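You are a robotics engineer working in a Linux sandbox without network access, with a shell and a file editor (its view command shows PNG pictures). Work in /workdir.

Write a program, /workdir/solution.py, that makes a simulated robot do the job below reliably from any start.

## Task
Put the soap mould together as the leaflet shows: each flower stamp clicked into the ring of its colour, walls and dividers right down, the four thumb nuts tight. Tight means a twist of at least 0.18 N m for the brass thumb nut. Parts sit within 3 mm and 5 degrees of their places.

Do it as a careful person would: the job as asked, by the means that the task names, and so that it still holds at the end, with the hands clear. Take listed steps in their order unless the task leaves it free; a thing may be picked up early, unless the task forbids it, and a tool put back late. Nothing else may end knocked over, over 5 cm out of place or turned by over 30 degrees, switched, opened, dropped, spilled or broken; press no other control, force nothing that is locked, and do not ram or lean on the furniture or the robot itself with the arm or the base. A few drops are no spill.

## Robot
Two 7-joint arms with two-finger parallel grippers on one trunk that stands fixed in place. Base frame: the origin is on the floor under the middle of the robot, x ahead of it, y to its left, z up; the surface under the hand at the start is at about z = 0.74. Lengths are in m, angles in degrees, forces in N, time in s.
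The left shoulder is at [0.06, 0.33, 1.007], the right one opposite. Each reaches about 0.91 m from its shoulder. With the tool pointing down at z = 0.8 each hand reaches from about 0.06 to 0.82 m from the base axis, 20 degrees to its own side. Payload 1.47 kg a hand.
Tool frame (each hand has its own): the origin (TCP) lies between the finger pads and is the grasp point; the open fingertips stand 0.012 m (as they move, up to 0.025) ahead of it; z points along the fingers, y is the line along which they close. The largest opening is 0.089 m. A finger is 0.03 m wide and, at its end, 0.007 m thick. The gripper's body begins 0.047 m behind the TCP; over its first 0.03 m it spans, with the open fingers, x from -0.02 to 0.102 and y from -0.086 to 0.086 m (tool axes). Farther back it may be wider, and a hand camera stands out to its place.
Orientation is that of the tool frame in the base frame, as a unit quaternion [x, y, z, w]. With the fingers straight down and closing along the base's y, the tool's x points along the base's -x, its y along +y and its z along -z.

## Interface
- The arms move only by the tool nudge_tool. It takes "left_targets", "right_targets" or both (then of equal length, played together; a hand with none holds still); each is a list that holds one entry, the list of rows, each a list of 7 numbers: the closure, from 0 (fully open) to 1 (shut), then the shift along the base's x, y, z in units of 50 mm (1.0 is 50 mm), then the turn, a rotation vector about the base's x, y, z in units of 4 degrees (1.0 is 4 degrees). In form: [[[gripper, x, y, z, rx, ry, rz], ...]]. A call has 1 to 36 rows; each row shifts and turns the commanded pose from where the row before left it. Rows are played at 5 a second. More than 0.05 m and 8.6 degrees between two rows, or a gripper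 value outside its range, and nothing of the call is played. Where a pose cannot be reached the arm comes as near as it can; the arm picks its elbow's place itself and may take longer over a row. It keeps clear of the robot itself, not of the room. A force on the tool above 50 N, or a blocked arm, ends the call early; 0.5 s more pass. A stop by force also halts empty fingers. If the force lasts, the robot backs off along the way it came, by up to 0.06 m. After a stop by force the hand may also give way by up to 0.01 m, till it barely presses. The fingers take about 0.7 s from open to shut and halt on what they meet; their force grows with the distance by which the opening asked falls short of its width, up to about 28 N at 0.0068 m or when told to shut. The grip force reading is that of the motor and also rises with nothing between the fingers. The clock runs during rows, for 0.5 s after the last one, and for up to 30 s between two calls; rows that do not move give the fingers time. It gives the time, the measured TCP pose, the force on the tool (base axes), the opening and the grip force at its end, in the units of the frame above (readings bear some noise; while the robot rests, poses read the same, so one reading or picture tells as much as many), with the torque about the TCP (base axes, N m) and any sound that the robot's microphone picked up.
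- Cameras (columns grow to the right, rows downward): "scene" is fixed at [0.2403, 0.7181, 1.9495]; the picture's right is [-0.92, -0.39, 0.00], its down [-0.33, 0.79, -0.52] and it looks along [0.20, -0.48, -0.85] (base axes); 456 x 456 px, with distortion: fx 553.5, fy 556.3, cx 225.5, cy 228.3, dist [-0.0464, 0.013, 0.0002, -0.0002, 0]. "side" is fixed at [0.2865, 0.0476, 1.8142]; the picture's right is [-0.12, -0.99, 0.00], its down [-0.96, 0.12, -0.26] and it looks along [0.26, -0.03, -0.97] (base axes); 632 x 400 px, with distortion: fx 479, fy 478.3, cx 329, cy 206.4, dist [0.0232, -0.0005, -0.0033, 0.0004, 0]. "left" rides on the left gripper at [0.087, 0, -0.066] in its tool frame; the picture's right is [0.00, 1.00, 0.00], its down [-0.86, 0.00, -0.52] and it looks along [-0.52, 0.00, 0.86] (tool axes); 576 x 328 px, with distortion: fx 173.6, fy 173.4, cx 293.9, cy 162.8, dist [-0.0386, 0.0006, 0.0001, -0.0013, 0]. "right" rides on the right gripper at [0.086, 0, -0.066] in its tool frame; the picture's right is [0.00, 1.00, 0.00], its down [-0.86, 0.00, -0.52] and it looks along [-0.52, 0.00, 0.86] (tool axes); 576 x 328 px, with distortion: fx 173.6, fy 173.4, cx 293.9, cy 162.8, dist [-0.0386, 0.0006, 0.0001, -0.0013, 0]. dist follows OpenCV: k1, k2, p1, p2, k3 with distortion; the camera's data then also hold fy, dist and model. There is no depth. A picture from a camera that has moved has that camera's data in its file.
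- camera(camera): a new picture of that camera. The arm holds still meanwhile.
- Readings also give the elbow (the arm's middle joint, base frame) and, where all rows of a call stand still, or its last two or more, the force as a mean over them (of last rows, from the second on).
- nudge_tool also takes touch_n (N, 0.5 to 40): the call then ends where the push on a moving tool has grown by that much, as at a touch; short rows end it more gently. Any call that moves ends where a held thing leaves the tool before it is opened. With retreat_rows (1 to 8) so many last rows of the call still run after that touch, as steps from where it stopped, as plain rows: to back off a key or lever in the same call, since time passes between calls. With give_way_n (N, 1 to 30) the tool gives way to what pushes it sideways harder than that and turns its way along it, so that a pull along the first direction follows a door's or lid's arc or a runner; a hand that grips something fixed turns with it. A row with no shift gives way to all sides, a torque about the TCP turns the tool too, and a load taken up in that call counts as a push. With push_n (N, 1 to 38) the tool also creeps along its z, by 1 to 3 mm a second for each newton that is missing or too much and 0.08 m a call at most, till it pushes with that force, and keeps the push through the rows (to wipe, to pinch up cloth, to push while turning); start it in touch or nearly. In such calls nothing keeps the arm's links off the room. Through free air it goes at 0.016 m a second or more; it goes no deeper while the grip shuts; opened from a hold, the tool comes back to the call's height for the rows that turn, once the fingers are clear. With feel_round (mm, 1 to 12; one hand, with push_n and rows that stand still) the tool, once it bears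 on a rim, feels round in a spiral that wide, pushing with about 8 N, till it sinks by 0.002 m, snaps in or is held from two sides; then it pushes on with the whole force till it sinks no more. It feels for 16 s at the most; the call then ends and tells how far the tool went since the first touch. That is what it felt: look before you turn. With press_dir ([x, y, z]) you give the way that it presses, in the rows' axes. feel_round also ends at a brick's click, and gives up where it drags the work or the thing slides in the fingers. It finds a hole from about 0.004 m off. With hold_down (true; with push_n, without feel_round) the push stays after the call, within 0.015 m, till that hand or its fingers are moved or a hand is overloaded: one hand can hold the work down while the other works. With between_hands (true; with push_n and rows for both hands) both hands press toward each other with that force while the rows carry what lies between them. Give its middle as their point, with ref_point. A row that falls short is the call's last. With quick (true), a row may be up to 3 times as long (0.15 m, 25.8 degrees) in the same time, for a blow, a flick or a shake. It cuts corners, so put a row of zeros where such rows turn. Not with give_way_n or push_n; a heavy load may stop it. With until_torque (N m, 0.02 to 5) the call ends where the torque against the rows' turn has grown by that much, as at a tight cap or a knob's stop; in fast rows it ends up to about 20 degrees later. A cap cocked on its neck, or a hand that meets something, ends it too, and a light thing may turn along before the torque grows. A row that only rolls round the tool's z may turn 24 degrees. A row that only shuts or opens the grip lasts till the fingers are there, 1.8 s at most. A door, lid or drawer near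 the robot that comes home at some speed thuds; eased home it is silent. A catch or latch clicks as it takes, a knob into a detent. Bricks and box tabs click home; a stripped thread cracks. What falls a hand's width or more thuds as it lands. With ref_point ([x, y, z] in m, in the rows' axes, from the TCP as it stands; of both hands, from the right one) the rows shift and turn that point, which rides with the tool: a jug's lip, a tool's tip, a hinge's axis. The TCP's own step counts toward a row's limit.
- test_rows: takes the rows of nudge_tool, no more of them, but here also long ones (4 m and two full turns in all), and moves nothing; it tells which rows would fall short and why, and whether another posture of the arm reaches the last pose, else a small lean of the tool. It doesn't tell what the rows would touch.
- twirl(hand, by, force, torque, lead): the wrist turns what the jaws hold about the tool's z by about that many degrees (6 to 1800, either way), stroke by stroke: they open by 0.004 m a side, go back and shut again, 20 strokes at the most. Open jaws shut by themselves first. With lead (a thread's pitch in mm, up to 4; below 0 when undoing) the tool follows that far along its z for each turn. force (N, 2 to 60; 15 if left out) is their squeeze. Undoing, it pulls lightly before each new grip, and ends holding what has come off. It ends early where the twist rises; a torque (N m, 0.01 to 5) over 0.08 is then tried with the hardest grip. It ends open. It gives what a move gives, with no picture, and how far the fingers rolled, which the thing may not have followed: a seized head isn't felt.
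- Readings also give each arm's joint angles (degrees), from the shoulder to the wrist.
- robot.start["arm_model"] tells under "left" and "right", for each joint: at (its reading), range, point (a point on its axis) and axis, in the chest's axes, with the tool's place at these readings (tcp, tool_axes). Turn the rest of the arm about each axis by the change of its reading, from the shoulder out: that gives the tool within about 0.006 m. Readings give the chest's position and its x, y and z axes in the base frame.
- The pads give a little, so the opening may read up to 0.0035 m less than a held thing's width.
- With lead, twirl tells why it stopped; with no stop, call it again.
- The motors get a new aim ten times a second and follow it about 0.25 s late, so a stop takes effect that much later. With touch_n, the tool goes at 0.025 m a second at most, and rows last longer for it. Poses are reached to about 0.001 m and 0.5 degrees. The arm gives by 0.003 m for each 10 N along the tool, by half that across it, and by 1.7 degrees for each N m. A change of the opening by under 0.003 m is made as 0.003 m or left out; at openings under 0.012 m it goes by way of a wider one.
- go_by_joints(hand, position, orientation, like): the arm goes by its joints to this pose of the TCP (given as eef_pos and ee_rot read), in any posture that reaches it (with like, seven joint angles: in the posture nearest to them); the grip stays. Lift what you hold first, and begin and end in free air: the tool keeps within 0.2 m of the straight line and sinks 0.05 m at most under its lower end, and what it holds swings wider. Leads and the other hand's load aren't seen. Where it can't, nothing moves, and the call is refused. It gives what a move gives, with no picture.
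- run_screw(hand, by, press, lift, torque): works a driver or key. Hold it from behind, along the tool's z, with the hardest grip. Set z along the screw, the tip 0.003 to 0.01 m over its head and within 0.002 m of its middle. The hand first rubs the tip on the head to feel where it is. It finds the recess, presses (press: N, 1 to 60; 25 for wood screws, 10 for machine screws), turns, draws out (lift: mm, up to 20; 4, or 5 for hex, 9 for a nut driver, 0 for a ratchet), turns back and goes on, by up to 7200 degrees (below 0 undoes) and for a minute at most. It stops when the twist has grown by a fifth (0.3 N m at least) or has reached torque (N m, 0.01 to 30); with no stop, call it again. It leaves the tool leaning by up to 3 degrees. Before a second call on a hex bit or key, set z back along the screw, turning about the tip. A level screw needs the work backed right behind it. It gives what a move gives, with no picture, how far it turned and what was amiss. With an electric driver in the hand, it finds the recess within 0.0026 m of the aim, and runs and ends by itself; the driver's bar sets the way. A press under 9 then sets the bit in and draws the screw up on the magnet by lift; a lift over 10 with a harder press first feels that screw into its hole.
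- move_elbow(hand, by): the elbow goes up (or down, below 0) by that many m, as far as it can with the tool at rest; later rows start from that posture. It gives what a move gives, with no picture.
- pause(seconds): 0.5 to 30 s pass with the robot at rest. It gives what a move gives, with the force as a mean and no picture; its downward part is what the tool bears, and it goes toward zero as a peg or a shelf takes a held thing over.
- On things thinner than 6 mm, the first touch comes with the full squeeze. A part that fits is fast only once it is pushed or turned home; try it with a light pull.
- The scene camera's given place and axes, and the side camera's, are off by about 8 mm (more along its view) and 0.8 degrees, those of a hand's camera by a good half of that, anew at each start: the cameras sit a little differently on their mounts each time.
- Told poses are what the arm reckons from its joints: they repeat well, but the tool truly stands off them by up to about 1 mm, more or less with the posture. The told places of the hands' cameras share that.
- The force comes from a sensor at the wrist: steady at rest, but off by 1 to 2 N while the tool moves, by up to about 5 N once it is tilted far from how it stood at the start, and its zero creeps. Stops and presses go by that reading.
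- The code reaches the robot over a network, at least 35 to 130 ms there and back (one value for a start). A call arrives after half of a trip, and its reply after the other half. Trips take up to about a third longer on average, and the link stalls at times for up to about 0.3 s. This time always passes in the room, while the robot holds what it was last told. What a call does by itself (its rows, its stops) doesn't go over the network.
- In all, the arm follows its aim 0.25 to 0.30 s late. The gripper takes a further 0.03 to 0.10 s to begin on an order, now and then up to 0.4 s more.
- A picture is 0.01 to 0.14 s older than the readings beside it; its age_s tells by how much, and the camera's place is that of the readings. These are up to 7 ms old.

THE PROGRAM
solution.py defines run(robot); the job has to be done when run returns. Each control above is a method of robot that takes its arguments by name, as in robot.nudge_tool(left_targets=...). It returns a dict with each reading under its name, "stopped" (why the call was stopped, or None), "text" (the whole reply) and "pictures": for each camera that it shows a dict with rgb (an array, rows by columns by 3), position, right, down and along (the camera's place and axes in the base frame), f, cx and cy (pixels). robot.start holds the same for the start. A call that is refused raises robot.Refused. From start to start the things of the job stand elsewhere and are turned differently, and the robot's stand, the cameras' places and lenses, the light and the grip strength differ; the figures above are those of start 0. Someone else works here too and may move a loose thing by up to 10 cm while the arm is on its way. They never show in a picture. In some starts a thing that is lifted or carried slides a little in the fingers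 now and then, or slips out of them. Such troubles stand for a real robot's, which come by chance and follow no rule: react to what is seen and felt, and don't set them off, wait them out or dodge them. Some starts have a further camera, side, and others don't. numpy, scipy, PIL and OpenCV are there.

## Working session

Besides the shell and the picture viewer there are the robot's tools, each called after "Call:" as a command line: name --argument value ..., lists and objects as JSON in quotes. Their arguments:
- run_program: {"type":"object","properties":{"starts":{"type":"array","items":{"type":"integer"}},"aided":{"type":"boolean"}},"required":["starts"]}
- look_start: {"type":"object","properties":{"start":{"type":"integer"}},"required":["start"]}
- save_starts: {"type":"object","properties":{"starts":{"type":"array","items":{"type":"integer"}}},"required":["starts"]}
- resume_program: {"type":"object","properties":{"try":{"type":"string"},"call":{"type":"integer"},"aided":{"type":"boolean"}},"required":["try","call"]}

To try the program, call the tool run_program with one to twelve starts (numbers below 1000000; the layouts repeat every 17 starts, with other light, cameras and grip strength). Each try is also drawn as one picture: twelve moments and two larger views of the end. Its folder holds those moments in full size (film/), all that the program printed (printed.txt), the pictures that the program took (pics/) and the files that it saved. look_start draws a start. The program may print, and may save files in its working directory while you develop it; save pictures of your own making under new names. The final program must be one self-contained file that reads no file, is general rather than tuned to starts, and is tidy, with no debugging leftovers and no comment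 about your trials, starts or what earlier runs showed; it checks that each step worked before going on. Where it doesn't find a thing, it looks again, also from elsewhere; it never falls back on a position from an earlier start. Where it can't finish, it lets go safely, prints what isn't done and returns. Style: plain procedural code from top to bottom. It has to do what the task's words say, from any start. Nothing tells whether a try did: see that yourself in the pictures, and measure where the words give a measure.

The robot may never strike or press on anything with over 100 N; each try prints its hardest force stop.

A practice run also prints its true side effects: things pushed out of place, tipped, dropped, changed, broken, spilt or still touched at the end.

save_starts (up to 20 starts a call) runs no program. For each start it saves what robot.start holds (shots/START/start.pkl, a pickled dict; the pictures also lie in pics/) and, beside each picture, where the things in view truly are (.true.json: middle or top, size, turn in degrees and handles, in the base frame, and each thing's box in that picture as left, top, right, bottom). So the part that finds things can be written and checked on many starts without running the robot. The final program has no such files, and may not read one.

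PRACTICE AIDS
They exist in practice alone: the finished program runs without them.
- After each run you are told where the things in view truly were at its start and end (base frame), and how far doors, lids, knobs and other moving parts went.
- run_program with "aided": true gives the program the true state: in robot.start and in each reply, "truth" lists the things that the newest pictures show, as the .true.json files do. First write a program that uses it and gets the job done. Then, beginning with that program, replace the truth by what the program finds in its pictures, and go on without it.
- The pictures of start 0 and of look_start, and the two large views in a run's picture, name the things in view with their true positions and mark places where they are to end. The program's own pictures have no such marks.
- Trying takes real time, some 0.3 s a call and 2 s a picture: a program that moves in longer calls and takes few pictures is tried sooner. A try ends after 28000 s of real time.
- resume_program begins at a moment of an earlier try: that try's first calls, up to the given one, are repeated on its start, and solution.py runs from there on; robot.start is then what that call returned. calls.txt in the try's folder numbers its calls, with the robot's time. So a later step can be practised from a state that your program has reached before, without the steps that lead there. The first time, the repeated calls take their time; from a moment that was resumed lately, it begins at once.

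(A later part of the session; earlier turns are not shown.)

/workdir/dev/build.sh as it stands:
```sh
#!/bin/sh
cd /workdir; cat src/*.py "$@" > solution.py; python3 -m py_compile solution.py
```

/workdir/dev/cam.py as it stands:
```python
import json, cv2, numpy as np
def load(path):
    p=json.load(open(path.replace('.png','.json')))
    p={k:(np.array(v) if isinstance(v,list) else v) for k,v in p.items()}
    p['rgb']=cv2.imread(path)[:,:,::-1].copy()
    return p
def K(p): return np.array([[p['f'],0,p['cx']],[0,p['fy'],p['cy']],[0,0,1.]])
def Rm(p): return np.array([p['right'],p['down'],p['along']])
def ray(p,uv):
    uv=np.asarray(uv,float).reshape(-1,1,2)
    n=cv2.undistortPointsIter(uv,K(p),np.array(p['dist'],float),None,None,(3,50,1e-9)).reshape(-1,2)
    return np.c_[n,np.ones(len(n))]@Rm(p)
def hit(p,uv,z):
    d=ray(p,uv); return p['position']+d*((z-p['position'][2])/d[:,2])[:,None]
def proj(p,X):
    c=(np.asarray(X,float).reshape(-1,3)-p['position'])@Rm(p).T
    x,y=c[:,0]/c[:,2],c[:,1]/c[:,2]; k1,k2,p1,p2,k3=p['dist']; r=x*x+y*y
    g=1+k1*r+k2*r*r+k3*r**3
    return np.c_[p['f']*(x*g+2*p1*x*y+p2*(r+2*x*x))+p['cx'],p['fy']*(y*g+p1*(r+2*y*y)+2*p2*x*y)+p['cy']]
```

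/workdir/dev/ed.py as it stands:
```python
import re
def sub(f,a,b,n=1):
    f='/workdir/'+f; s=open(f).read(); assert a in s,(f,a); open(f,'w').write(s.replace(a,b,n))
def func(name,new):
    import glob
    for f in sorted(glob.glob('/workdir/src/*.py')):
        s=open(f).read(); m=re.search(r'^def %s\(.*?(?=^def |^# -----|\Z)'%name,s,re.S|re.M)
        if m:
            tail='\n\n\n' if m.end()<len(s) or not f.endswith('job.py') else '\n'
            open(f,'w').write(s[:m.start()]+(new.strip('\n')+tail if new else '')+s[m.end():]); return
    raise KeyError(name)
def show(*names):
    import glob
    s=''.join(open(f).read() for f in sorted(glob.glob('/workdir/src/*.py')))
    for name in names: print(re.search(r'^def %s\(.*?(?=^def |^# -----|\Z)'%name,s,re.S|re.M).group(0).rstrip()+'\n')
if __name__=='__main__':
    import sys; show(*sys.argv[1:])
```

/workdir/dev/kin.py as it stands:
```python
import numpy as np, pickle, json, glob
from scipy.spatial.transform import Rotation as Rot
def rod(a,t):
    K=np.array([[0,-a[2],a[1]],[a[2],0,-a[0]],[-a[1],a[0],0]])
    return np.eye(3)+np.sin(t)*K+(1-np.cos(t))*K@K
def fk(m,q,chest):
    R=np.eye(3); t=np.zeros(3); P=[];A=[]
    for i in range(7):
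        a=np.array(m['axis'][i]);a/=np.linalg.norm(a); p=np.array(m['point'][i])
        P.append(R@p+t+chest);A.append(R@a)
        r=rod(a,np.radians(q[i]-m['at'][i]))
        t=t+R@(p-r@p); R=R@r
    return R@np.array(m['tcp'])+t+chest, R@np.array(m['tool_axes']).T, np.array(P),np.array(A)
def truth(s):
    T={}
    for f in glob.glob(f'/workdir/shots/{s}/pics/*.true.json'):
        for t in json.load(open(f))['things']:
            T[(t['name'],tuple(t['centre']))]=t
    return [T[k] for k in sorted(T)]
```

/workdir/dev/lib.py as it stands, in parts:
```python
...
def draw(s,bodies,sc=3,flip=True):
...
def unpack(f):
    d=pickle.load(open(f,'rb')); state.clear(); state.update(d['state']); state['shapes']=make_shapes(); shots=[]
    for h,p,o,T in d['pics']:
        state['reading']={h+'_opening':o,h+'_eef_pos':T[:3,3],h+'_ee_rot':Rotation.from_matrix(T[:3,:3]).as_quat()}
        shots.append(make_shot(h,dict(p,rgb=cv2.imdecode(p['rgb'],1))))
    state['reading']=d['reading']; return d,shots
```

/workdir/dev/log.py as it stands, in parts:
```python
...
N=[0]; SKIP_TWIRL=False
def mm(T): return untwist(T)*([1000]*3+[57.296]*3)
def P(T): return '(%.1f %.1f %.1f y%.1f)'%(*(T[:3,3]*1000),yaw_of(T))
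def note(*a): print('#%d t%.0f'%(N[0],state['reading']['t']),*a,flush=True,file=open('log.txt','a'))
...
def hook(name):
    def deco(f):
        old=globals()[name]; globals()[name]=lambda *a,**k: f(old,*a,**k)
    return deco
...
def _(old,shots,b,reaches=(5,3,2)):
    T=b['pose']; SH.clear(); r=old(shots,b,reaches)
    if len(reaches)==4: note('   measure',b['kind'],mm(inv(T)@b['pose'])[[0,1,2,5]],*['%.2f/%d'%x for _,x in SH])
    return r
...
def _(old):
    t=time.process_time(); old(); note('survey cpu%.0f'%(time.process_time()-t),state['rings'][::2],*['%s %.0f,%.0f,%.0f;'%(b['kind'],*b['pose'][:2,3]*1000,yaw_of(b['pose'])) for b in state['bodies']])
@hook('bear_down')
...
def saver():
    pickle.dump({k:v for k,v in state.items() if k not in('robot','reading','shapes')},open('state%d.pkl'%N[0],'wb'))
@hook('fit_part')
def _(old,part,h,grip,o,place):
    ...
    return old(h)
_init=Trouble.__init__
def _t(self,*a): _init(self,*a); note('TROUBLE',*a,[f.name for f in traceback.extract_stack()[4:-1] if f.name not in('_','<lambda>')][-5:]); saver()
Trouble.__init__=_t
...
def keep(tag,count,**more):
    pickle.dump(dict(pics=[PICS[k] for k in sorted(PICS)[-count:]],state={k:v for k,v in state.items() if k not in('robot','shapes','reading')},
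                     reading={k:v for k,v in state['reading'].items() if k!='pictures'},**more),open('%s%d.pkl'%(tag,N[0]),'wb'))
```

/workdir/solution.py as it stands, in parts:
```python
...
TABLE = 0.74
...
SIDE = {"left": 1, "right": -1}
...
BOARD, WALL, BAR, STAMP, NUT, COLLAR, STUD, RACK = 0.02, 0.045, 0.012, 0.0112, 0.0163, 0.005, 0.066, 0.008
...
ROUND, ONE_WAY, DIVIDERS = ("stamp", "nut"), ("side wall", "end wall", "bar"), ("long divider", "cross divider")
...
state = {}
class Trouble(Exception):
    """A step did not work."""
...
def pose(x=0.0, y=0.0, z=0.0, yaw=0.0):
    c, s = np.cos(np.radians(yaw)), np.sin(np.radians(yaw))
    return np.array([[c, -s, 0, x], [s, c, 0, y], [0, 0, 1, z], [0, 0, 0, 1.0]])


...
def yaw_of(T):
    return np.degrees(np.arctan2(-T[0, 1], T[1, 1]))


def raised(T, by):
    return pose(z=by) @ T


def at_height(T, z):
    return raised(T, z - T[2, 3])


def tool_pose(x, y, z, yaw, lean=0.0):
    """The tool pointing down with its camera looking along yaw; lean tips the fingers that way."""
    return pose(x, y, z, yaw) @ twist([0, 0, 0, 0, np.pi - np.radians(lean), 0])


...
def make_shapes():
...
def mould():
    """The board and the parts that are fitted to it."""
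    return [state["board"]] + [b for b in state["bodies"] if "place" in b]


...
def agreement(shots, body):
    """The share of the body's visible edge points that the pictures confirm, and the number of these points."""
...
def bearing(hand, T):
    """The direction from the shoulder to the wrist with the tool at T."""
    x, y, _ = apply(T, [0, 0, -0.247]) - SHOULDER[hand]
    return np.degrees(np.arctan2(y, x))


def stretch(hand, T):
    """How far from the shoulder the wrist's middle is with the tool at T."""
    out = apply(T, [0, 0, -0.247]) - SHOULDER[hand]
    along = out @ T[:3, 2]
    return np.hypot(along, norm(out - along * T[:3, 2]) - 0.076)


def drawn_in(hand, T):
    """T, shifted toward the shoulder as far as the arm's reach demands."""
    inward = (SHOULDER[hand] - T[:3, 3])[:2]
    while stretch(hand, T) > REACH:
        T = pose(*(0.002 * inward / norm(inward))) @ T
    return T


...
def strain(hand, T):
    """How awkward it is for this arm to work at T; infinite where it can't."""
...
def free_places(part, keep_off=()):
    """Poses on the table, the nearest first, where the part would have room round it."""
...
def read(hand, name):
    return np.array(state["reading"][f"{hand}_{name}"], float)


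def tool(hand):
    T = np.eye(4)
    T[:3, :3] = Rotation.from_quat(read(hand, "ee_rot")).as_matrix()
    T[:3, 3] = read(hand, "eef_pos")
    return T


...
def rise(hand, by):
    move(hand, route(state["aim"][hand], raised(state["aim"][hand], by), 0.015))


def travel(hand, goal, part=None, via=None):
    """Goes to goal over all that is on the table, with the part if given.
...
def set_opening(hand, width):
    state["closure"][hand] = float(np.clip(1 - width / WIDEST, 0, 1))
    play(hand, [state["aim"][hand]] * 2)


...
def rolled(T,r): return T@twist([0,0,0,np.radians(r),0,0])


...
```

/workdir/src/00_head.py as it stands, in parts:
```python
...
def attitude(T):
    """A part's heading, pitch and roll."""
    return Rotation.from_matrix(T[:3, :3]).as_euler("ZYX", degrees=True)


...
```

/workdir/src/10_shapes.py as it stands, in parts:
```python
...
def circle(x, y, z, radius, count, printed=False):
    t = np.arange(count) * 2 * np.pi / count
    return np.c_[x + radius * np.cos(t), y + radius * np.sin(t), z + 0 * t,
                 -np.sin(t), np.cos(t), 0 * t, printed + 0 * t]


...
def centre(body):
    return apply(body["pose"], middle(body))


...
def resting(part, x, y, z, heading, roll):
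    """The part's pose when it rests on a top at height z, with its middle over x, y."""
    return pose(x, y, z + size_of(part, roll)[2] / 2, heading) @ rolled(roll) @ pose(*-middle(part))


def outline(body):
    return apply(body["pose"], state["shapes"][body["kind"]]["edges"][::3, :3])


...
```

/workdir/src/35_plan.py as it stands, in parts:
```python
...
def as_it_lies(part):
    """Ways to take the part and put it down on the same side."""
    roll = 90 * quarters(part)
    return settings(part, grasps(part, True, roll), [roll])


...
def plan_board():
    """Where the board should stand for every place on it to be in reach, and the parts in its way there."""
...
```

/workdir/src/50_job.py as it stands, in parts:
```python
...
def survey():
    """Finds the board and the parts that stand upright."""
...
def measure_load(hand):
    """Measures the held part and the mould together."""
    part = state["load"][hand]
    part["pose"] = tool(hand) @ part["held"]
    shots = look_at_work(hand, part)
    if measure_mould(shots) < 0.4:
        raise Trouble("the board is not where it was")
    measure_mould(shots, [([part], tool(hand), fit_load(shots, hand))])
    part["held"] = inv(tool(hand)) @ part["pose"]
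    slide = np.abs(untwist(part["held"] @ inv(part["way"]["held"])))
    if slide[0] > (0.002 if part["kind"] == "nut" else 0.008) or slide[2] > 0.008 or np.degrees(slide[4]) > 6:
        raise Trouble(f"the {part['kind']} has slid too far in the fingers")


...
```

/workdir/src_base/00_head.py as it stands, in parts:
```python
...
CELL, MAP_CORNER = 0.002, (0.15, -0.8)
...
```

```bash
cd /workdir/dev; rm -f gather.py; cat > e5.py <<'EOF'
from ed import *
sub('src/50_job.py','(0.002 if part["kind"] == "nut" else 0.008)','(0.0025 if part["kind"] == "nut" else 0.008)')
s=open('log.py').read()
a=s.index("@hook('fit_part')"); b=s.index("_init=Trouble")
s=s[:a]+'''def Q(p): return '%s %s @%s %s'%(p['kind'],p.get('colour','')[:3],np.rint(centre(p)*1000).astype(int),np.rint(attitude(p['pose'])).astype(int))
def W(w):
    T=inv(w['held']); return '%s c%.1f g%s tilt%.0f o%.0f'%(w['hand'],w['cost'],P(w['grip']),np.degrees(np.arccos(np.clip(-w['grip'][2,2],-1,1))),w['opening']*1000)+(' <= '+W(w['first']) if 'first' in w else '')
@hook('fit_part')
def _(old,part,way,place):
    note('== FIT',Q(part),'->',P(state['board']['pose']@place),W(way)); return old(part,way,place)
@hook('shift_part')
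def _(old,part,way,spot):
    note('== SHIFT',Q(part),'->',Q(dict(part,pose=spot)),W(way)); return old(part,way,spot)
@hook('step')
def _(old):
    saver(); return old()
@hook('shift_board')
def _(old,goal):
    note('== BOARD',P(state['board']['pose']),'->',P(goal)); old(goal); note('   board at',P(state['board']['pose']))
@hook('spans')
def _(old,h,t):
    r=old(h,t)
    if not r: note('   NOT HELD o%.1f'%(read(h,'opening')*1000))
    return r
@hook('seek')
def _(old,shots,part,around):
    t=time.process_time(); r=old(shots,part,around); note('   seek',r,Q(part),'%.2f/%d'%agreement(shots,part),'cpu%.0f'%(time.process_time()-t)); return r
@hook('look_round')
def _(old,point):
    r=old(point); note('== ROUND',np.rint(np.array(point[:2])*1000)); keep('round',6,point=point); return r
@hook('fit_load')
def _(old,shots,h):
    p=state['load'][h]
    try: return old(shots,h)
    finally:
        d=mm(inv(tool(h))@p['pose']@inv(p['way']['held'])); a=agreement(shots,p); note('   load',d,'%.2f/%d'%a)
        if a[0]<.65 or abs(d).max()>2.5: keep('load',len(shots))
@hook('put_back')
def _(old,h):
    note('== PUT BACK',h); return old(h)
@hook('hand_over')
def _(old,part,way):
    note('== HAND OVER'); saver(); return old(part,way)
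'''+s[b:]
s=s.replace("    if len(reaches)==4: note(","    if len(reaches)==4 or len(shots)==6 and r<.8: note(")
s=s.replace("for b in state['bodies']])","for b in state['bodies']],'LOST',[b['kind'] for b in state['lost']])")
s=s.replace("[-5:]); saver()","[-5:]); keep('trouble',3)")
open('log.py','w').write(s)
EOF
python3 e5.py
cat > x_common.py <<'EOF'


def tell(h,tag=''):
    T=tool(h); note('   at',tag,h,P(T),'wound %.0f'%((yaw_of(T)-bearing(h,T))%360),'s%.3f'%stretch(h,T),'joints',np.rint(read(h,'joint angles')).astype(int),'elbow',read(h,'elbow')*100)
EOF
cat > x_inject.py <<'EOF'


# ================= dev: let parts fall on purpose to practise the recovery
PLANS={'long divider':[('here',0,0,.1),('table',0,0,.1),('board',0,0,.1)],'cross divider':[('table',0,0,.1),('board',0,0,.1),('here',0,0,.1)],
       'stamp':[('board',0,0,.1),('table',-65,0,.05),('edge',0,0,.1),('table',-70,0,.04),('board',-20,0,.1)],
       'nut':[('table',-70,0,.05),('table',-50,0,.07),('edge',0,0,.1)],
       'end wall':[('table',0,30,.1),('table',0,25,.1),('edge',0,0,.1)],'side wall':[('table',0,35,.1),('edge',0,0,.1)],'bar':[('edge',0,0,.1),('here',0,30,.1)]}
DONE=set()
@hook('open_places')
def _(old,kind,colour=None):
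    r=old(kind,colour)
    return [] if kind in ROUND and sum(b['kind']==kind for b in mould())>=2 else r
@hook('insert')
def _(old,h,place):
    part=state['load'][h]; key=(part['kind'],sum(b['kind']==part['kind'] for b in mould()) if part['kind'] in ROUND else 0)
    if key in DONE: return old(h,place)
    DONE.add(key); rng=np.random.default_rng(int(abs(part['pose'][0,3])*1e3)); origin=part['pose']; grip=inv(part['held'])
    where,lean,roll,height=PLANS[part['kind']][rng.integers(len(PLANS[part['kind']]))]
    if where=='table':
        spots=[resting(part,*s,0) for s,_ in zip(free_places(part,0),range(300))]; spots=[s for s in spots if strain(h,s@grip)<1.5 and .62>s[0,3]>.48 and abs(s[1,3])<.42]
        spot=spots[rng.integers(len(spots))] if spots else origin
    elif where=='board': spot=pose(*(state['board']['pose'][:2,3]+rng.uniform(-.05,.05,2)),TABLE,yaw_of(origin)+rng.uniform(-40,40))
    elif where=='edge':
        b=state['board']['pose'][:2,3]; spot=pose(b[0],b[1]+np.sign(origin[1,3]-b[1])*rng.uniform(.115,.145),TABLE,yaw_of(origin)+rng.uniform(-40,40))
    else: spot=pose(*rng.uniform(-.02,.02,2))@origin@pose(yaw=rng.uniform(-25,25))
    note('== DROP',part['kind'],where,lean,roll)
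    G=at_height(spot@grip,.84+grip[2,3]); G=drawn_in(h,tool_pose(*G[:3,3],yaw_of(G) if not lean else bearing(h,G)+90*SIDE[h],lean)@rolled(roll))
    with suppress(Trouble): travel(h,raised(G,height-.1))
    set_opening(h,.07); rise(h,.03); set_opening(h,0)
    raise Trouble('dropped on purpose')
EOF
cat > resume.py <<'EOF'


# ================= dev resume
def resume_state(robot,f):
    d=pickle.load(open('/workdir/runs/'+f,'rb')); state.update(d.get('state',d))
    state.update(robot=robot,reading=robot.start,shapes=make_shapes()); N[0]=int(''.join(c for c in f.split('/')[1] if c.isdigit()))
    state['aim']={h:tool(h) for h in SIDE}
EOF
cat > show.sh <<'EOF'
#!/bin/sh
# show.sh RUN : the main lines of each try's log
for d in /workdir/runs/$1*; do echo "##### $d"; grep -E "${2:-== (SHIFT|BOARD|PUT|HAND|DROP)|TROUBLE|seek|LOST \['}" $d/log.txt | sed 's/survey.*LOST/LOST/' | cut -c1-${3:-210}; tail -1 $d/printed.txt | cut -c1-200; done
EOF
chmod +x show.sh; ./build.sh dev/log.py dev/x_common.py dev/x_inject.py; cd ..; python3 -m pyflakes solution.py 2>/dev/null | head; wc solution.py
```

```text
 1856 11090 88162 solution.py
```

Call:
run_program --starts '[121,122,124]' --aided true

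```text
start 121: the program ran to its end; ended at 2800 s after 1558 calls; force stops 0; side effects: none; picture: runs/025_start121/film.png
truly, at the start (base frame, m): soap mould board middle [0.608, 0.022, 0.783], turned -97.0 degrees; long side wall middle [0.357, 0.264, 0.762], turned -90.0 degrees; blue end wall middle [0.586, -0.149, 0.762], turned 6.0 degrees; wooden clamp bar middle [0.513, -0.396, 0.746], turned -65.0 degrees; long side wall middle [0.407, 0.27, 0.762], turned -92.0 degrees; blue end wall middle [0.603, -0.271, 0.762], turned 158.0 degrees; wooden clamp bar middle [0.601, -0.551, 0.746], turned -118.0 degrees; long divider with two notches middle [0.568, 0.303, 0.77], turned -114.0 degrees; cross divider with one notch middle [0.621, 0.279, 0.77], turned -114.0 degrees; cross divider with one notch middle [0.674, 0.255, 0.77], turned -114.0 degrees; orange flower stamp middle [0.297, -0.128, 0.747], turned 150.0 degrees; orange flower stamp middle [0.35, -0.363, 0.747], turned -66.0 degrees; purple flower stamp middle [0.394, -0.138, 0.747], turned -67.0 degrees; purple flower stamp middle [0.482, -0.28, 0.747], turned -82.0 degrees; green flower stamp middle [0.288, -0.312, 0.747], turned 56.0 degrees; green flower stamp middle [0.391, -0.209, 0.747], turned -106.0 degrees
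truly, at the end (base frame, m): soap mould board middle [0.569, 0.023, 0.783], turned -96.0 degrees; long side wall middle [0.657, 0.013, 0.782], turned 84.0 degrees; blue end wall middle [0.578, 0.11, 0.782], turned 173.0 degrees; wooden clamp bar middle [0.513, -0.396, 0.746], turned -65.0 degrees; long side wall middle [0.482, 0.033, 0.782], turned -96.0 degrees; blue end wall middle [0.56, -0.064, 0.782], turned -6.0 degrees; wooden clamp bar middle [0.601, -0.551, 0.746], turned -118.0 degrees; long divider with two notches middle [0.568, 0.023, 0.782], turned -96.0 degrees; cross divider with one notch middle [0.391, 0.02, 0.741], turned -101.0 degrees; cross divider with one notch middle [0.68, 0.254, 0.771], turned -114.0 degrees; orange flower stamp middle [0.297, -0.128, 0.747], turned 150.0 degrees; orange flower stamp middle [0.35, -0.363, 0.747], turned -66.0 degrees; purple flower stamp middle [0.53, 0.296, 0.747], turned -59.0 degrees; purple flower stamp middle [0.53, 0.028, 0.767], turned -56.0 degrees; green flower stamp middle [0.288, -0.312, 0.747], turned 56.0 degrees; green flower stamp middle [0.603, -0.036, 0.767], turned -112.0 degrees
Looking again: dropped on purpose.
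Looking again: dropped on purpose.
Looking again: dropped on purpose.
Looking again: dropped on purpose.
Looking again: dropped on purpose.
Looking again: the fingers missed the long divider.
Looking again: the fingers missed the long divider.
Looking again: dropped on purpose.
Looking again: the cross divider has slid too far in the fingers.
Looking again: the cross divider has slid too far in the fingers.
Looking again: the cross divider has slid too far in the fingers.
Looking again: the cross divider has slid too far in the fingers.
Looking again: the cross divider has slid too far in the fingers.
Looking again: the cross divider is not where it was.
Looking again: the cross divider has slid too far in the fingers.
Not finished: the cross divider has slid too far in the fingers. Still to be fitted: 2 x cross divider, 2 x bar, 4 x nut.

start 122: the program ran to its end; ended at 2130 s after 920 calls; force stops 0; side effects: none; picture: runs/025_start122/film.png
truly, at the start (base frame, m): soap mould board middle [0.692, -0.034, 0.783], turned 81.0 degrees; long side wall middle [0.497, 0.208, 0.762], turned -101.0 degrees; blue end wall middle [0.701, -0.24, 0.762], turned 162.0 degrees; wooden clamp bar middle [0.581, -0.555, 0.746], turned -104.0 degrees; long side wall middle [0.583, 0.265, 0.762], turned -104.0 degrees; blue end wall middle [0.655, -0.359, 0.762], turned 45.0 degrees; wooden clamp bar middle [0.671, -0.464, 0.746], turned -94.0 degrees; long divider with two notches middle [0.677, 0.215, 0.77], turned -75.0 degrees; cross divider with one notch middle [0.733, 0.23, 0.77], turned -75.0 degrees; cross divider with one notch middle [0.79, 0.244, 0.77], turned -75.0 degrees; orange flower stamp middle [0.494, -0.15, 0.747], turned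 -119.0 degrees; orange flower stamp middle [0.557, -0.346, 0.747], turned -112.0 degrees; purple flower stamp middle [0.461, -0.323, 0.747], turned 163.0 degrees; purple flower stamp middle [0.578, -0.212, 0.747], turned -53.0 degrees; green flower stamp middle [0.462, -0.385, 0.747], turned -97.0 degrees; green flower stamp middle [0.507, -0.215, 0.747], turned 3.0 degrees
truly, at the end (base frame, m): soap mould board middle [0.533, -0.034, 0.783], turned 81.0 degrees; long side wall middle [0.446, -0.02, 0.782], turned -99.0 degrees; blue end wall middle [0.546, 0.052, 0.782], turned 171.0 degrees; wooden clamp bar middle [0.581, -0.555, 0.746], turned -104.0 degrees; long side wall middle [0.62, -0.047, 0.782], turned 81.0 degrees; blue end wall middle [0.52, -0.12, 0.782], turned -9.0 degrees; wooden clamp bar middle [0.671, -0.464, 0.746], turned -94.0 degrees; long divider with two notches middle [0.71, 0.219, 0.758], turned -75.0 degrees; cross divider with one notch middle [0.735, 0.23, 0.77], turned -75.0 degrees; cross divider with one notch middle [0.789, 0.244, 0.77], turned -75.0 degrees; orange flower stamp middle [0.529, -0.197, 0.747], turned 103.0 degrees; orange flower stamp middle [0.563, -0.094, 0.767], turned -136.0 degrees; purple flower stamp middle [0.493, -0.027, 0.767], turned 166.0 degrees; purple flower stamp middle [0.578, -0.212, 0.747], turned -53.0 degrees; green flower stamp middle [0.462, -0.385, 0.747], turned -97.0 degrees; green flower stamp middle [0.542, -0.31, 0.747], turned -26.0 degrees
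Looking again: the stamp is not where it was.
Looking again: the right arm did not get to its place (stopped in row 5 (right hand): the held thing left the tool; the commanded pose is now the measured one).
Looking again: dropped on purpose.
Looking again: dropped on purpose.
Looking again: dropped on purpose.
Looking again: the left arm did not get to its place (stopped in row 5 (left hand): the held thing left the tool; the commanded pose is now the measured one).
Looking again: dropped on purpose.
Looking again: dropped on purpose.
Looking again: a long divider cannot be taken.
Looking again: a long divider cannot be taken.
Looking again: a long divider cannot be taken.
Looking again: a long divider cannot be taken.
Looking again: a long divider cannot be taken.
Looking again: a long divider cannot be taken.
Looking again: a long divider cannot be taken.
Not finished: a long divider cannot be taken. Still to be fitted: 1 x long divider, 2 x cross divider, 2 x bar, 4 x nut.

start 124: the program ran to its end; ended at 1132 s after 491 calls; force stops 0; side effects: none; picture: runs/025_start124/film.png
truly, at the start (base frame, m): soap mould board middle [0.695, 0.2, 0.783], turned -91.0 degrees; long side wall middle [0.429, 0.435, 0.762], turned -81.0 degrees; blue end wall middle [0.72, 0.009, 0.762], turned -7.0 degrees; wooden clamp bar middle [0.855, -0.117, 0.746], turned -89.0 degrees; long side wall middle [0.482, 0.526, 0.762], turned -88.0 degrees; blue end wall middle [0.705, -0.042, 0.762], turned 6.0 degrees; wooden clamp bar middle [0.668, -0.321, 0.746], turned -84.0 degrees; long divider with two notches middle [0.605, 0.437, 0.77], turned -63.0 degrees; cross divider with one notch middle [0.656, 0.463, 0.77], turned -63.0 degrees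; cross divider with one notch middle [0.708, 0.489, 0.77], turned -63.0 degrees; orange flower stamp middle [0.469, 0.014, 0.747], turned -73.0 degrees; orange flower stamp middle [0.667, -0.127, 0.747], turned -114.0 degrees; purple flower stamp middle [0.493, -0.059, 0.747], turned -112.0 degrees; purple flower stamp middle [0.521, 0.07, 0.747], turned -157.0 degrees; green flower stamp middle [0.475, -0.216, 0.747], turned -30.0 degrees; green flower stamp middle [0.593, -0.016, 0.747], turned -83.0 degrees
truly, at the end (base frame, m): soap mould board middle [0.695, 0.2, 0.783], turned -91.0 degrees; long side wall middle [0.429, 0.435, 0.762], turned -81.0 degrees; blue end wall middle [0.6, -0.14, 0.762], turned -37.0 degrees; wooden clamp bar middle [0.855, -0.117, 0.746], turned -89.0 degrees; long side wall middle [0.482, 0.526, 0.762], turned -88.0 degrees; blue end wall middle [0.705, -0.042, 0.762], turned 6.0 degrees; wooden clamp bar middle [0.668, -0.321, 0.746], turned -84.0 degrees; long divider with two notches middle [0.605, 0.437, 0.77], turned -63.0 degrees; cross divider with one notch middle [0.656, 0.463, 0.77], turned -63.0 degrees; cross divider with one notch middle [0.708, 0.489, 0.77], turned -63.0 degrees; orange flower stamp middle [0.481, -0.118, 0.747], turned -73.0 degrees; orange flower stamp middle [0.667, -0.127, 0.747], turned -114.0 degrees; purple flower stamp middle [0.541, -0.161, 0.747], turned -111.0 degrees; purple flower stamp middle [0.521, 0.341, 0.747], turned -156.0 degrees; green flower stamp middle [0.475, -0.216, 0.747], turned -30.0 degrees; green flower stamp middle [0.621, -0.221, 0.747], turned -83.0 degrees
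Looking again: a nut is in the board's way.
Looking again: a nut is in the board's way.
Looking again: a nut is in the board's way.
Looking again: a nut is in the board's way.
Looking again: a nut is in the board's way.
Looking again: a nut is in the board's way.
Looking again: a nut is in the board's way.
Looking again: a nut is in the board's way.
Not finished: a nut is in the board's way. Still to be fitted: 6 x stamp, 2 x side wall, 2 x end wall, 1 x long divider, 2 x cross divider, 2 x bar, 4 x nut.
```

```bash
cd /workdir; dev/show.sh 025 "" 190
```

```text
##### /workdir/runs/025_start121
#44 t101 == BOARD (607.7 22.7 760.0 y83.3) -> (567.7 22.7 760.0 y83.3)
#71 t166 == DROP stamp table -70 0
#76 t180 TROUBLE dropped on purpose ['assemble', 'step', 'advance', 'fit_part']
#104 t244    seek True stamp pur @[529 300 746] [-1  0  0] 0.80/187 cpu4
#147 t314 == DROP stamp board 0 0
#151 t324 TROUBLE dropped on purpose ['assemble', 'step', 'advance', 'fit_part']
#178 t385    seek True stamp pur @[540  51 766] [-31   0   0] 0.99/221 cpu5
#219 t444 == DROP side wall table 0 35
#223 t456 TROUBLE dropped on purpose ['assemble', 'step', 'advance', 'fit_part']
#251 t516    seek True side wall whi @[556 379 754] [-138    0  -79] 0.91/1040 cpu9
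#251 t516    seek True long divider yel @[570 301 770] [66  0  0] 0.42/579 cpu5
#251 t516    seek True stamp pur @[530 295 746] [-51   0   0] 0.69/175 cpu4
#265 t565    seek True long divider yel @[570 301 771] [66  0  4] 0.85/664 cpu7
#265 t565    seek True cross divider yel @[676 254 770] [-114    0    0] 0.40/644 cpu5
#265 t565    seek True cross divider yel @[623 278 770] [66  0  0] 0.50/580 cpu4
#265 t565    seek True stamp pur @[529 296 745] [-103    0    7] 0.77/166 cpu4
#280 t617    seek True cross divider yel @[623 278 770] [66  0  0] 0.39/515 cpu5
#317 t665 == SHIFT side wall whi @[556 379 754] [-138    0  -79] -> side wall whi @[400 200 762] [-108    0    0] right c16.0 g(20.0 0.0 47.0 y-0.0) tilt0 o42 <= left c9.0 g(-60.0 -16.2 22.5
#325 t689 == HAND OVER
#416 t842 == DROP end wall table 0 30
#420 t852 TROUBLE dropped on purpose ['assemble', 'step', 'advance', 'fit_part']
#448 t918    seek True end wall blu @[ 501 -203  746] [11  0 90] 0.97/577 cpu4
#486 t973 == SHIFT end wall blu @[ 501 -203  746] [11  0 90] -> end wall blu @[ 500 -200  762] [11  0  0] right c13.4 g(-20.0 0.0 47.0 y180.0) tilt0 o36 <= left c6.4 g(40.0 19.2 22.5 y151.1)
#495 t997 == HAND OVER
#581 t1150 == DROP long divider board 0 0
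#585 t1160 TROUBLE dropped on purpose ['assemble', 'step', 'advance', 'fit_part']
#614 t1233    seek True long divider yel @[591  18 786] [62 14 80] 0.85/634 cpu5
#623 t1263 TROUBLE the fingers missed the long divider ['step', 'advance', 'fit_part', 'take', 'shut_on']
#652 t1328    seek True long divider yel @[603  15 786] [-111  -15  -86] 0.76/733 cpu6
#660 t1354 TROUBLE the fingers missed the long divider ['step', 'advance', 'fit_part', 'take', 'shut_on']
#697 t1440 == HAND OVER
#746 t1525 == DROP cross divider board 0 0
#750 t1534 TROUBLE dropped on purpose ['assemble', 'step', 'advance', 'fit_part']
#779 t1601    seek True cross divider yel @[508  27 798] [ 84  16 -49] 0.80/698 cpu4
#785 t1619 == HAND OVER
#869 t1724 TROUBLE the cross divider has slid too far in the fingers ['advance', 'fit_part', 'insert', 'line_up', 'measure_load']
#871 t1732 == PUT BACK left
#988 t1894 TROUBLE the cross divider has slid too far in the fingers ['advance', 'fit_part', 'insert', 'line_up', 'measure_load']
#990 t1901 == PUT BACK left
#1107 t2068 TROUBLE the cross divider has slid too far in the fingers ['advance', 'fit_part', 'insert', 'line_up', 'measure_load']
#1109 t2074 == PUT BACK right
#1150 t2149    seek True cross divider yel @[389  21 742] [79  0 83] 0.78/688 cpu6
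#1194 t2215 TROUBLE the cross divider has slid too far in the fingers ['advance', 'fit_part', 'insert', 'line_up', 'measure_load']
#1196 t2222 == PUT BACK left
#1272 t2350 TROUBLE the cross divider has slid too far in the fingers ['advance', 'fit_part', 'insert', 'line_up', 'measure_load']
#1274 t2357 == PUT BACK left
#1321 t2447 TROUBLE the cross divider is not where it was ['assemble', 'step', 'advance', 'fit_part', 'take']
#1427 t2601 TROUBLE the cross divider has slid too far in the fingers ['advance', 'fit_part', 'insert', 'line_up', 'measure_load']
#1429 t2608 == PUT BACK left
#1537 t2762 TROUBLE the cross divider has slid too far in the fingers ['advance', 'fit_part', 'insert', 'line_up', 'measure_load']
#1539 t2769 == PUT BACK left
Not finished: the cross divider has slid too far in the fingers. Still to be fitted: 2 x cross divider, 2 x bar, 4 x nut.
##### /workdir/runs/025_start122
#44 t108 LOST ['nut']
#44 t108 == SHIFT side wall whi @[497 208 763] [-101    0    0] -> side wall whi @[500 260 762] [-101    0    0] left c0.0 g(0.0 0.0 47.0 y-0.0) tilt0 o42
#78 t172    seek False nut yel @[758 171 748] [0 0 0] 0.00/7 cpu22
#78 t172 == SHIFT stamp ora @[ 493 -150  745] [0 0 0] -> stamp ora @[ 520 -280  746] [0 0 0] right c0.0 g(0.0 0.0 26.5 y-135.0) tilt0 o58
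#85 t216 TROUBLE the stamp is not where it was ['assemble', 'step', 'bring_board', 'shift_part', 'take']
#111 t278    seek True stamp ora @[ 447 -182  746] [-54   0   0] 0.99/184 cpu5
#111 t278    seek False nut yel @[758 171 748] [0 0 0] 0.30/10 cpu0
#111 t278 == SHIFT nut yel @[520 -20 748] [0 0 0] -> nut yel @[620 160 748] [0 0 0] left c0.0 g(0.0 0.0 29.0 y-90.0) tilt0 o49
#149 t356    seek False nut yel @[758 171 748] [0 0 0] 0.28/72 cpu23
#149 t356 == SHIFT nut yel @[483 -88 747] [0 0 0] -> nut yel @[ 460 -260  748] [0 0 0] right c0.0 g(0.0 0.0 29.0 y105.0) tilt0 o49
#158 t405 TROUBLE the right arm did not get to its place (stopped in row 5 (right hand): the held thing left the tool; the commanded pose is now the measured one) ['bring_board', 'shift_part
#185 t468    seek True nut yel @[483 -88 748] [10  0  0] 0.87/251 cpu5
#185 t468    seek False nut yel @[484 -88 823] [0 0 0] 0.11/257 cpu5
#185 t468 == SHIFT nut yel @[483 -88 748] [10  0  0] -> nut yel @[ 460 -260  748] [10  0  0] right c0.1 g(0.0 0.0 29.0 y90.0) tilt0 o49
#220 t541    seek True nut yel @[ 497 -439  748] [-3  0  0] 0.86/157 cpu4
#234 t576 == BOARD (693.1 -33.6 760.0 y80.7) -> (533.1 -33.6 760.0 y80.7)
#260 t640 == DROP stamp table -70 0
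#264 t651 TROUBLE dropped on purpose ['assemble', 'step', 'advance', 'fit_part']
#293 t717    seek True stamp gre @[ 543 -309  747] [-164    0  180] 0.99/245 cpu5
#332 t778 == DROP stamp edge 0 0
#336 t786 TROUBLE dropped on purpose ['assemble', 'step', 'advance', 'fit_part']
#363 t844    seek True stamp ora @[ 530 -197  747] [149   0 180] 1.00/220 cpu6
#405 t913 == DROP side wall edge 0 0
#409 t922 TROUBLE dropped on purpose ['assemble', 'step', 'advance', 'fit_part']
#438 t990    seek True side wall whi @[536  91 782] [-142    0    0] 0.95/1326 cpu40
#438 t990    seek False nut yel @[620 159 748] [0 0 0] 0.42/66 cpu21
#446 t1036 TROUBLE the left arm did not get to its place (stopped in row 5 (left hand): the held thing left the tool; the commanded pose is now the measured one) ['advance', 'fit_part', 'ins
#474 t1099    seek True side wall whi @[541  89 782] [-141    0    0] 0.96/1378 cpu38
#474 t1099    seek False nut yel @[620 159 748] [0 0 0] 0.53/75 cpu21
#568 t1268 == DROP end wall table 0 30
#572 t1284 TROUBLE dropped on purpose ['assemble', 'step', 'advance', 'fit_part']
#600 t1352    seek True end wall blu @[547 158 762] [-20   0   0] 0.95/1086 cpu3
#600 t1352    seek True nut yel @[621 159 748] [111   0   0] 0.86/197 cpu5
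#683 t1481 == DROP long divider here 0 0
#687 t1490 TROUBLE dropped on purpose ['assemble', 'step', 'advance', 'fit_part']
#715 t1560    seek True long divider yel @[709 218 759] [-75   0 -62] 0.75/847 cpu5
#715 t1560    seek True cross divider yel @[734 230 770] [-75   0 -10] 0.92/526 cpu4
#715 t1560 TROUBLE a long divider cannot be taken ['assemble', 'step', 'advance']
#744 t1645    seek True long divider yel @[710 218 758] [-75   0 114] 0.81/600 cpu5
#744 t1645 TROUBLE a long divider cannot be taken ['assemble', 'step', 'advance']
#773 t1727 TROUBLE a long divider cannot be taken ['assemble', 'step', 'advance']
#802 t1804 TROUBLE a long divider cannot be taken ['assemble', 'step', 'advance']
#830 t1880 TROUBLE a long divider cannot be taken ['assemble', 'step', 'advance']
#858 t1955 TROUBLE a long divider cannot be taken ['assemble', 'step', 'advance']
#886 t2032 TROUBLE a long divider cannot be taken ['assemble', 'step', 'advance']
#915 t2109 TROUBLE a long divider cannot be taken ['assemble', 'step', 'advance']
Not finished: a long divider cannot be taken. Still to be fitted: 1 x long divider, 2 x cross divider, 2 x bar, 4 x nut.
##### /workdir/runs/025_start124
#45 t106 == SHIFT end wall blu @[720   9 763] [-7  0  0] -> end wall blu @[ 600 -140  762] [-37   0   0] left c3.7 g(0.0 0.0 47.0 y180.0) tilt10 o36
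#81 t182 == SHIFT stamp ora @[469  14 745] [0 0 0] -> stamp ora @[ 480 -120  746] [0 0 0] left c0.0 g(0.0 0.0 26.5 y-135.0) tilt0 o58
#119 t256 == SHIFT stamp pur @[493 -58 746] [0 0 0] -> stamp pur @[ 540 -160  746] [0 0 0] right c0.0 g(0.0 0.0 26.5 y-60.0) tilt0 o58
#155 t320 == SHIFT stamp pur @[521  70 745] [0 0 0] -> stamp pur @[520 340 746] [0 0 0] left c0.0 g(0.0 0.0 26.5 y-135.0) tilt0 o58
#193 t391 == SHIFT stamp gre @[593 -15 745] [0 0 0] -> stamp gre @[ 620 -220  746] [0 0 0] right c0.0 g(0.0 0.0 26.5 y105.0) tilt0 o58
#229 t461 == SHIFT nut yel @[453  95 748] [0 0 0] -> nut yel @[540 400 748] [0 0 0] left c0.0 g(0.0 0.0 29.0 y-135.0) tilt0 o49
#266 t533 TROUBLE a nut is in the board's way ['assemble', 'step', 'bring_board']
#294 t611 TROUBLE a nut is in the board's way ['assemble', 'step', 'bring_board']
#322 t683 TROUBLE a nut is in the board's way ['assemble', 'step', 'bring_board']
#349 t754 TROUBLE a nut is in the board's way ['assemble', 'step', 'bring_board']
#377 t826 TROUBLE a nut is in the board's way ['assemble', 'step', 'bring_board']
#405 t899 TROUBLE a nut is in the board's way ['assemble', 'step', 'bring_board']
#433 t971 TROUBLE a nut is in the board's way ['assemble', 'step', 'bring_board']
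#460 t1042 TROUBLE a nut is in the board's way ['assemble', 'step', 'bring_board']
#486 t1113 TROUBLE a nut is in the board's way ['assemble', 'step', 'bring_board']
Not finished: a nut is in the board's way. Still to be fitted: 6 x stamp, 2 x side wall, 2 x end wall, 1 x long divider, 2 x cross divider, 2 x bar, 4 x nut.
```

```bash
cd /workdir; awk '{n=substr($1,2)+0} n>=779 && n<=1000' runs/025_start121/log.txt | cut -c1-220 | head -70
```

```text
#779 t1601 == ROUND [525.  -4.]
#779 t1601    measure cross divider [-0.2  0.1 -0.1  0.1] 0.17/455
#779 t1601    seek True cross divider yel @[508  27 798] [ 84  16 -49] 0.80/698 cpu4
#779 t1601 == FIT cross divider yel @[508  27 798] [ 84  16 -49] -> (571.9 50.2 760.9 y-6.6) left c25.7 g(27.0 -0.0 50.0 y180.0) tilt0 o27 <= right c20.7 g(-60.0 -24.4 22.5 y151.1) tilt90 o69
#782 t1615    measure cross divider [-0.3 -0.2 -0.3 -0. ] 0.93/100
#784 t1618    measure cross divider [-0.   0.1 -0.1 -0. ] 0.93/206
#785 t1619 == HAND OVER
#790 t1633    load [ 0.   0.1  0.3 -0.1 -0.1  0.3] 0.84/136
#793 t1639    load [ 0.1  0.2  0.  -0.1 -0.2  0.3] 0.92/223
#803 t1664    mould [-0.2 -0.7  0.3 -0.2] 0.81
#803 t1664    load [-0.1  0.5 -1.4 -0.1 -0.5  0. ] 0.78/188
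#803 t1664    mould [ 0. -0. -0.  0.] 0.81 | cross divider [-0.  -0.1  0.1 -0.   0.   0.1] 0.79/188
#820 t1681    bear 10 floor804.8 end (600.3 47.2 832.1 y173.1) side1.2 n13 840.8:0 837.1:0 833.7:0 832.0:4 832.0:7 832.0:9 832.0:10 832.0:11 832.1:1
#829 t1689    bear 20 floor804.8 end (599.7 47.4 830.9 y173.1) side2.2 n9 832.0:4 832.1:9 832.1:14 831.5:17 830.9:17 830.3:18 830.1:20 829.8:20 830.9:-0
#832 t1691    mould [-0.  -0.1  0.4 -0. ] 0.82
#832 t1691    load [ 2.2  0.6 -2.  -0.  -4.5  0.2] 0.72/179
#832 t1691    mould [ 0.  0. -0.  0.] 0.83 | cross divider [-0.  0.  0.  0.  0. -0.] 0.72/179
#838 t1697    mould [-0.1  0.2 -0.3  0.1] 0.81
#838 t1697    load [ 1.4  0.5 -1.7 -0.1 -4.3  0.2] 0.77/181
#838 t1697    mould [-0.  0. -0.  0.] 0.81 | cross divider [-0.1  0.   0.  -0.  -0.  -0. ] 0.78/181
#855 t1714    bear 10 floor804.5 end (598.7 47.6 831.1 y173.6) side1.3 n13 840.9:0 835.8:-0 832.3:-0 831.1:4 831.1:7 831.1:8 831.1:9 831.1:12 831.1:0
#866 t1723    bear 20 floor804.5 end (598.6 47.9 827.7 y173.7) side2.1 n11 831.0:15 830.7:16 829.8:17 829.1:17 828.8:18 828.3:18 827.9:20 827.8:21 827.7:0
#869 t1724    mould [ 0.1  0.3 -0.1  0.1] 0.80
#869 t1724    load [ 3.6  0.4 -2.8 -0.2 -9.5  0.4] 0.72/165
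#869 t1724    mould [-0.  0.  0.  0.] 0.79 | cross divider [-0.  -0.1  0.1 -0.   0.   0. ] 0.72/165
#869 t1724 TROUBLE the cross divider has slid too far in the fingers ['advance', 'fit_part', 'insert', 'line_up', 'measure_load']
#871 t1732 == PUT BACK left
#884 t1749    bear 4 floor776.6 end (382.8 43.9 788.4 y-96.1) side1.6 n12 795.7:0 793.5:0 792.5:0 791.1:0 790.2:1 788.5:1 787.6:3 787.5:7 788.4:0
#898 t1783    mould [ 0.   0.1 -0.2  0. ] 0.76
#911 t1808 == ROUND [381.  20.]
#911 t1808 == FIT cross divider yel @[676 254 770] [-114    0    0] -> (571.6 50.4 761.0 y173.4) left c0.4 g(-27.0 0.0 50.0 y-0.0) tilt0 o27
#915 t1820    measure cross divider [ 1.2  2.5 -0.1 -0.3] 0.91/98
#917 t1823    measure cross divider [ 0.   0.1 -0.1 -0. ] 0.78/190
#923 t1836    mould [-0.3 -1.6  0.  -0.2] 0.80
#923 t1836    load [ 1.7  0.6 -0.6 -0.1 -0.3  0.1] 0.80/191
#923 t1836    mould [-0.  0.  0.  0.] 0.80 | cross divider [0.1 0.1 0.  0.  0.  0. ] 0.80/191
#938 t1850    bear 10 floor805.4 end (599.4 47.9 832.2 y172.9) side0.7 n12 844.6:-0 841.3:-0 836.9:-0 833.0:-0 832.0:4 832.0:7 832.0:8 832.0:10 832.2:1
#949 t1860    bear 20 floor805.4 end (598.9 47.4 829.1 y173.0) side2.0 n11 832.2:14 831.5:16 830.9:17 829.9:17 829.3:18 829.1:18 828.8:20 828.9:20 829.1:-1
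#952 t1861    mould [ 0.1  0.5  0.1 -0. ] 0.80
#952 t1861    load [ 2.8  0.1 -1.9 -0.1 -5.8  0.4] 0.74/168
#952 t1861    mould [-0.  0.  0. -0.] 0.80 | cross divider [ 0.1 -0.1 -0.  -0.   0.  -0. ] 0.75/169
#958 t1867    mould [-0.2  0.4 -0.   0. ] 0.78
#958 t1867    load [ 2.6  0.3 -1.8 -0.2 -5.6  0.5] 0.73/171
#958 t1867    mould [-0.  0. -0.  0.] 0.78 | cross divider [0. 0. 0. 0. 0. 0.] 0.73/171
#975 t1884    bear 10 floor804.0 end (596.9 47.2 830.5 y173.7) side1.3 n13 839.9:-0 835.2:0 832.3:0 830.4:4 830.4:7 830.4:8 830.4:9 830.5:11 830.5:1
#985 t1893    bear 20 floor804.0 end (597.0 47.9 827.7 y174.0) side1.6 n10 830.5:10 830.6:15 830.1:16 829.3:18 828.7:17 828.4:18 828.0:20 827.6:20 827.7:-0
#988 t1894    mould [0.1 0.2 0.1 0.2] 0.77
#988 t1894    load [  4.4   0.1  -2.8  -0.2 -10.2   0.6] 0.70/166
#988 t1894    mould [-0.  0. -0.  0.] 0.77 | cross divider [ 0.1  0.1  0.  -0.  -0.   0.1] 0.70/166
#988 t1894 TROUBLE the cross divider has slid too far in the fingers ['advance', 'fit_part', 'insert', 'line_up', 'measure_load']
#990 t1901 == PUT BACK left
```

```bash
cd /workdir/dev; cat > v.py <<'EOF'
from lib import *
# v.py pkl [indices] [scale]
d,sh=unpack('/workdir/runs/'+sys.argv[1]); idx=eval(sys.argv[2]) if len(sys.argv)>2 else range(len(sh)); sc=int(sys.argv[3]) if len(sys.argv)>3 else 2
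B=state['bodies'] if len(sys.argv)<5 else eval(sys.argv[4])
ims=[draw(sh[i],B,sc) for i in idx]
if sc==1 and len(ims)%2==0: ims=[np.hstack(ims[i:i+2]) for i in range(0,len(ims),2)]
cv2.imwrite('/workdir/dev/v.png',np.vstack(ims))
EOF
python3 v.py 025_start121/trouble869.pkl "[1,2]" 2 "[state['part']]"
```

```text
(no output)
```

View /workdir/dev/v.png

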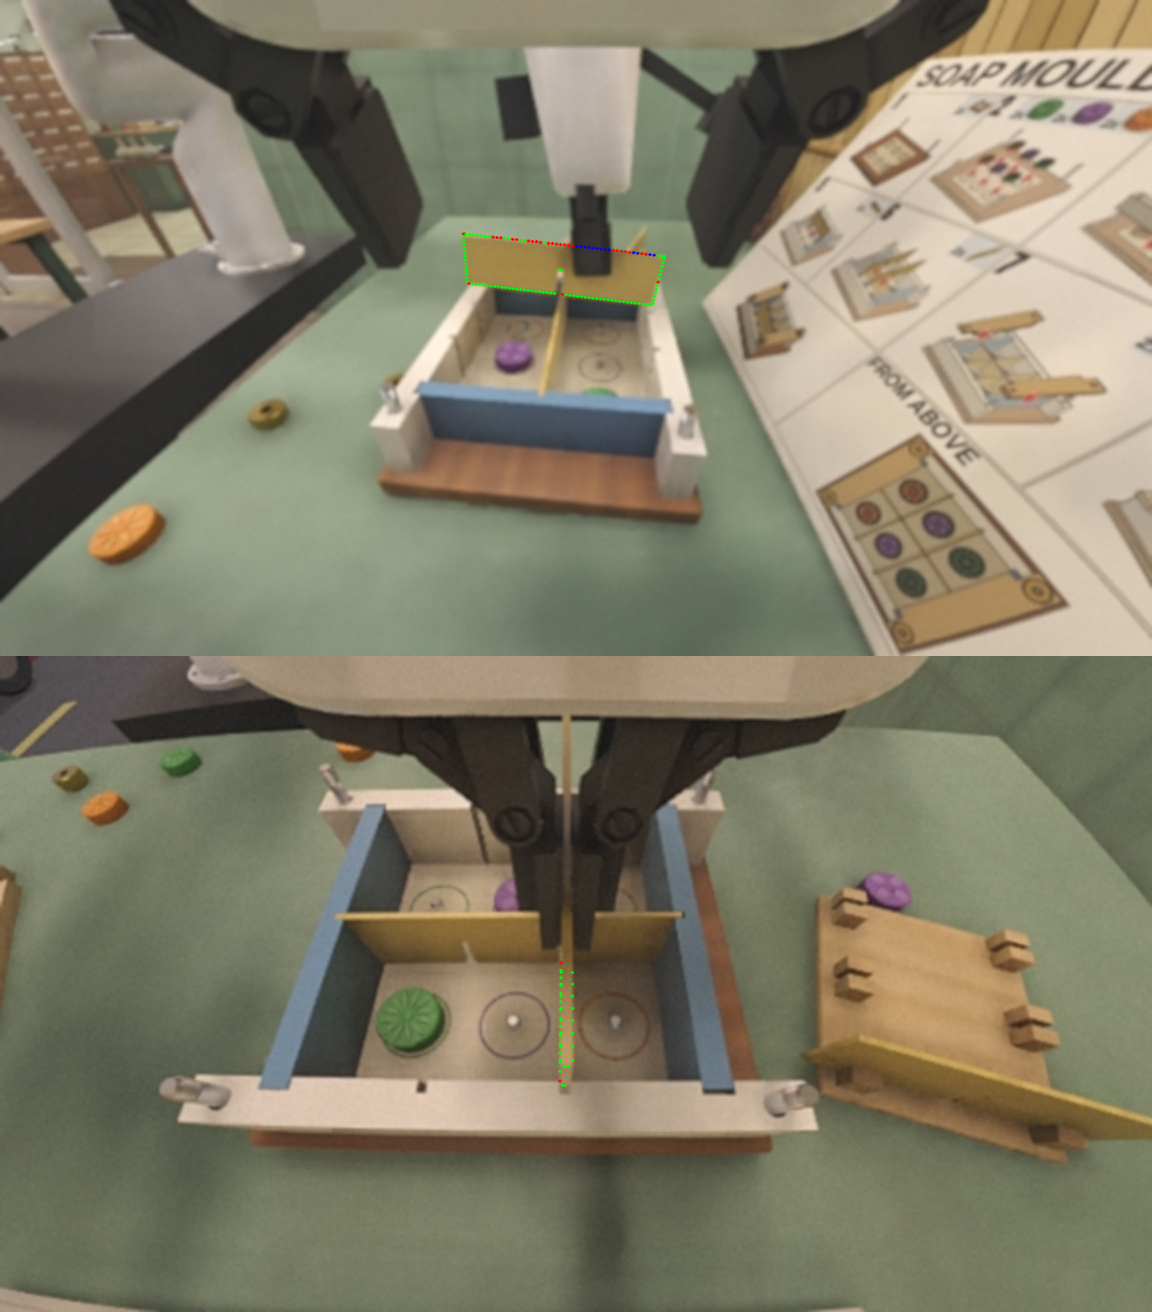

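```bash
cd /workdir/dev; cat >> lib.py <<'EOF'
def plan_view(extra=(),f='/workdir/dev/v.png'):
    im=np.uint8(state['table'][...,None]*np.array([90,120,90])); im=cv2.resize(im,None,fx=1,fy=1)
    for b in state['bodies']:
        cv2.polylines(im,[cv2.convexHull(np.rint((outline(b)[:,:2]-MAP_CORNER)/CELL).astype(np.int32))],True,(255,255,255),1)
    for p in extra: cv2.circle(im,tuple(np.rint((np.array(p[:2])-MAP_CORNER)/CELL).astype(int)),2,(0,0,255),-1)
    cv2.imwrite(f,im.transpose(1,0,2)[::-1,::-1])
EOF
cat > t.py <<'EOF'
from lib import *
d,sh=unpack('/workdir/runs/025_start124/trouble266.pkl')
goal,met=plan_board(); print(goal[:2,3],[(m['kind'],centre(m)) for m in met]); w=as_it_lies(met[0]); print(len(w),{x['hand'] for x in w})
here = state["board"]["pose"]; track = [dict(state["board"], pose=here + k * (goal - here)) for k in (0.5, 1)]
S=list(free_places(met[0],0,track)); print(len(S)); plan_view(S)
EOF
python3 t.py; grep -E "== (SHIFT|BOARD)" ../runs/020_start107/printed.txt | cut -c1-120
```

```text
[0.5 0.1] [('nut', array([0.5 , 0.24, 0.75]))]
25 {'left'}
15
#41 t105 == SHIFT end wall left (720.0 10.6 740.2 y-6.4) -> (600.0 -140.0 740.0 y-36.4) grip (0.0 0.0 47.0 y180.0) tilt1
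#64 t162 == SHIFT stamp left (469.3 14.3 739.5 y-0.0) -> (480.0 -120.0 740.0 y-0.0) grip (0.0 0.0 26.5 y15.0) tilt0
#87 t195 == SHIFT stamp left (520.8 70.7 740.0 y0.0) -> (540.0 -160.0 740.0 y0.0) grip (0.0 0.0 26.5 y30.0) tilt0
#110 t226 == SHIFT stamp right (593.5 -15.0 739.6 y-0.0) -> (620.0 -220.0 740.0 y-0.0) grip (0.0 0.0 26.5 y90.0) tilt0
#135 t268 == SHIFT nut left (453.9 95.1 740.2 y-0.0) -> (500.0 340.0 740.0 y-0.0) grip (0.0 0.0 29.0 y30.0) tilt0
#159 t308 == SHIFT nut left (503.4 241.1 740.4 y-0.0) -> (560.0 360.0 740.0 y-0.0) grip (0.0 0.0 29.0 y45.0) tilt0
#180 t336 == BOARD (694.8 201.9 760.0 y89.0) -> (504.8 101.9 760.0 y89.0)
#724 t1175 == SHIFT bar right (857.1 -121.3 738.3 y1.4) -> (660.0 -80.0 740.0 y1.4) grip (0.0 5.0 29.4 y180.0) tilt40
```

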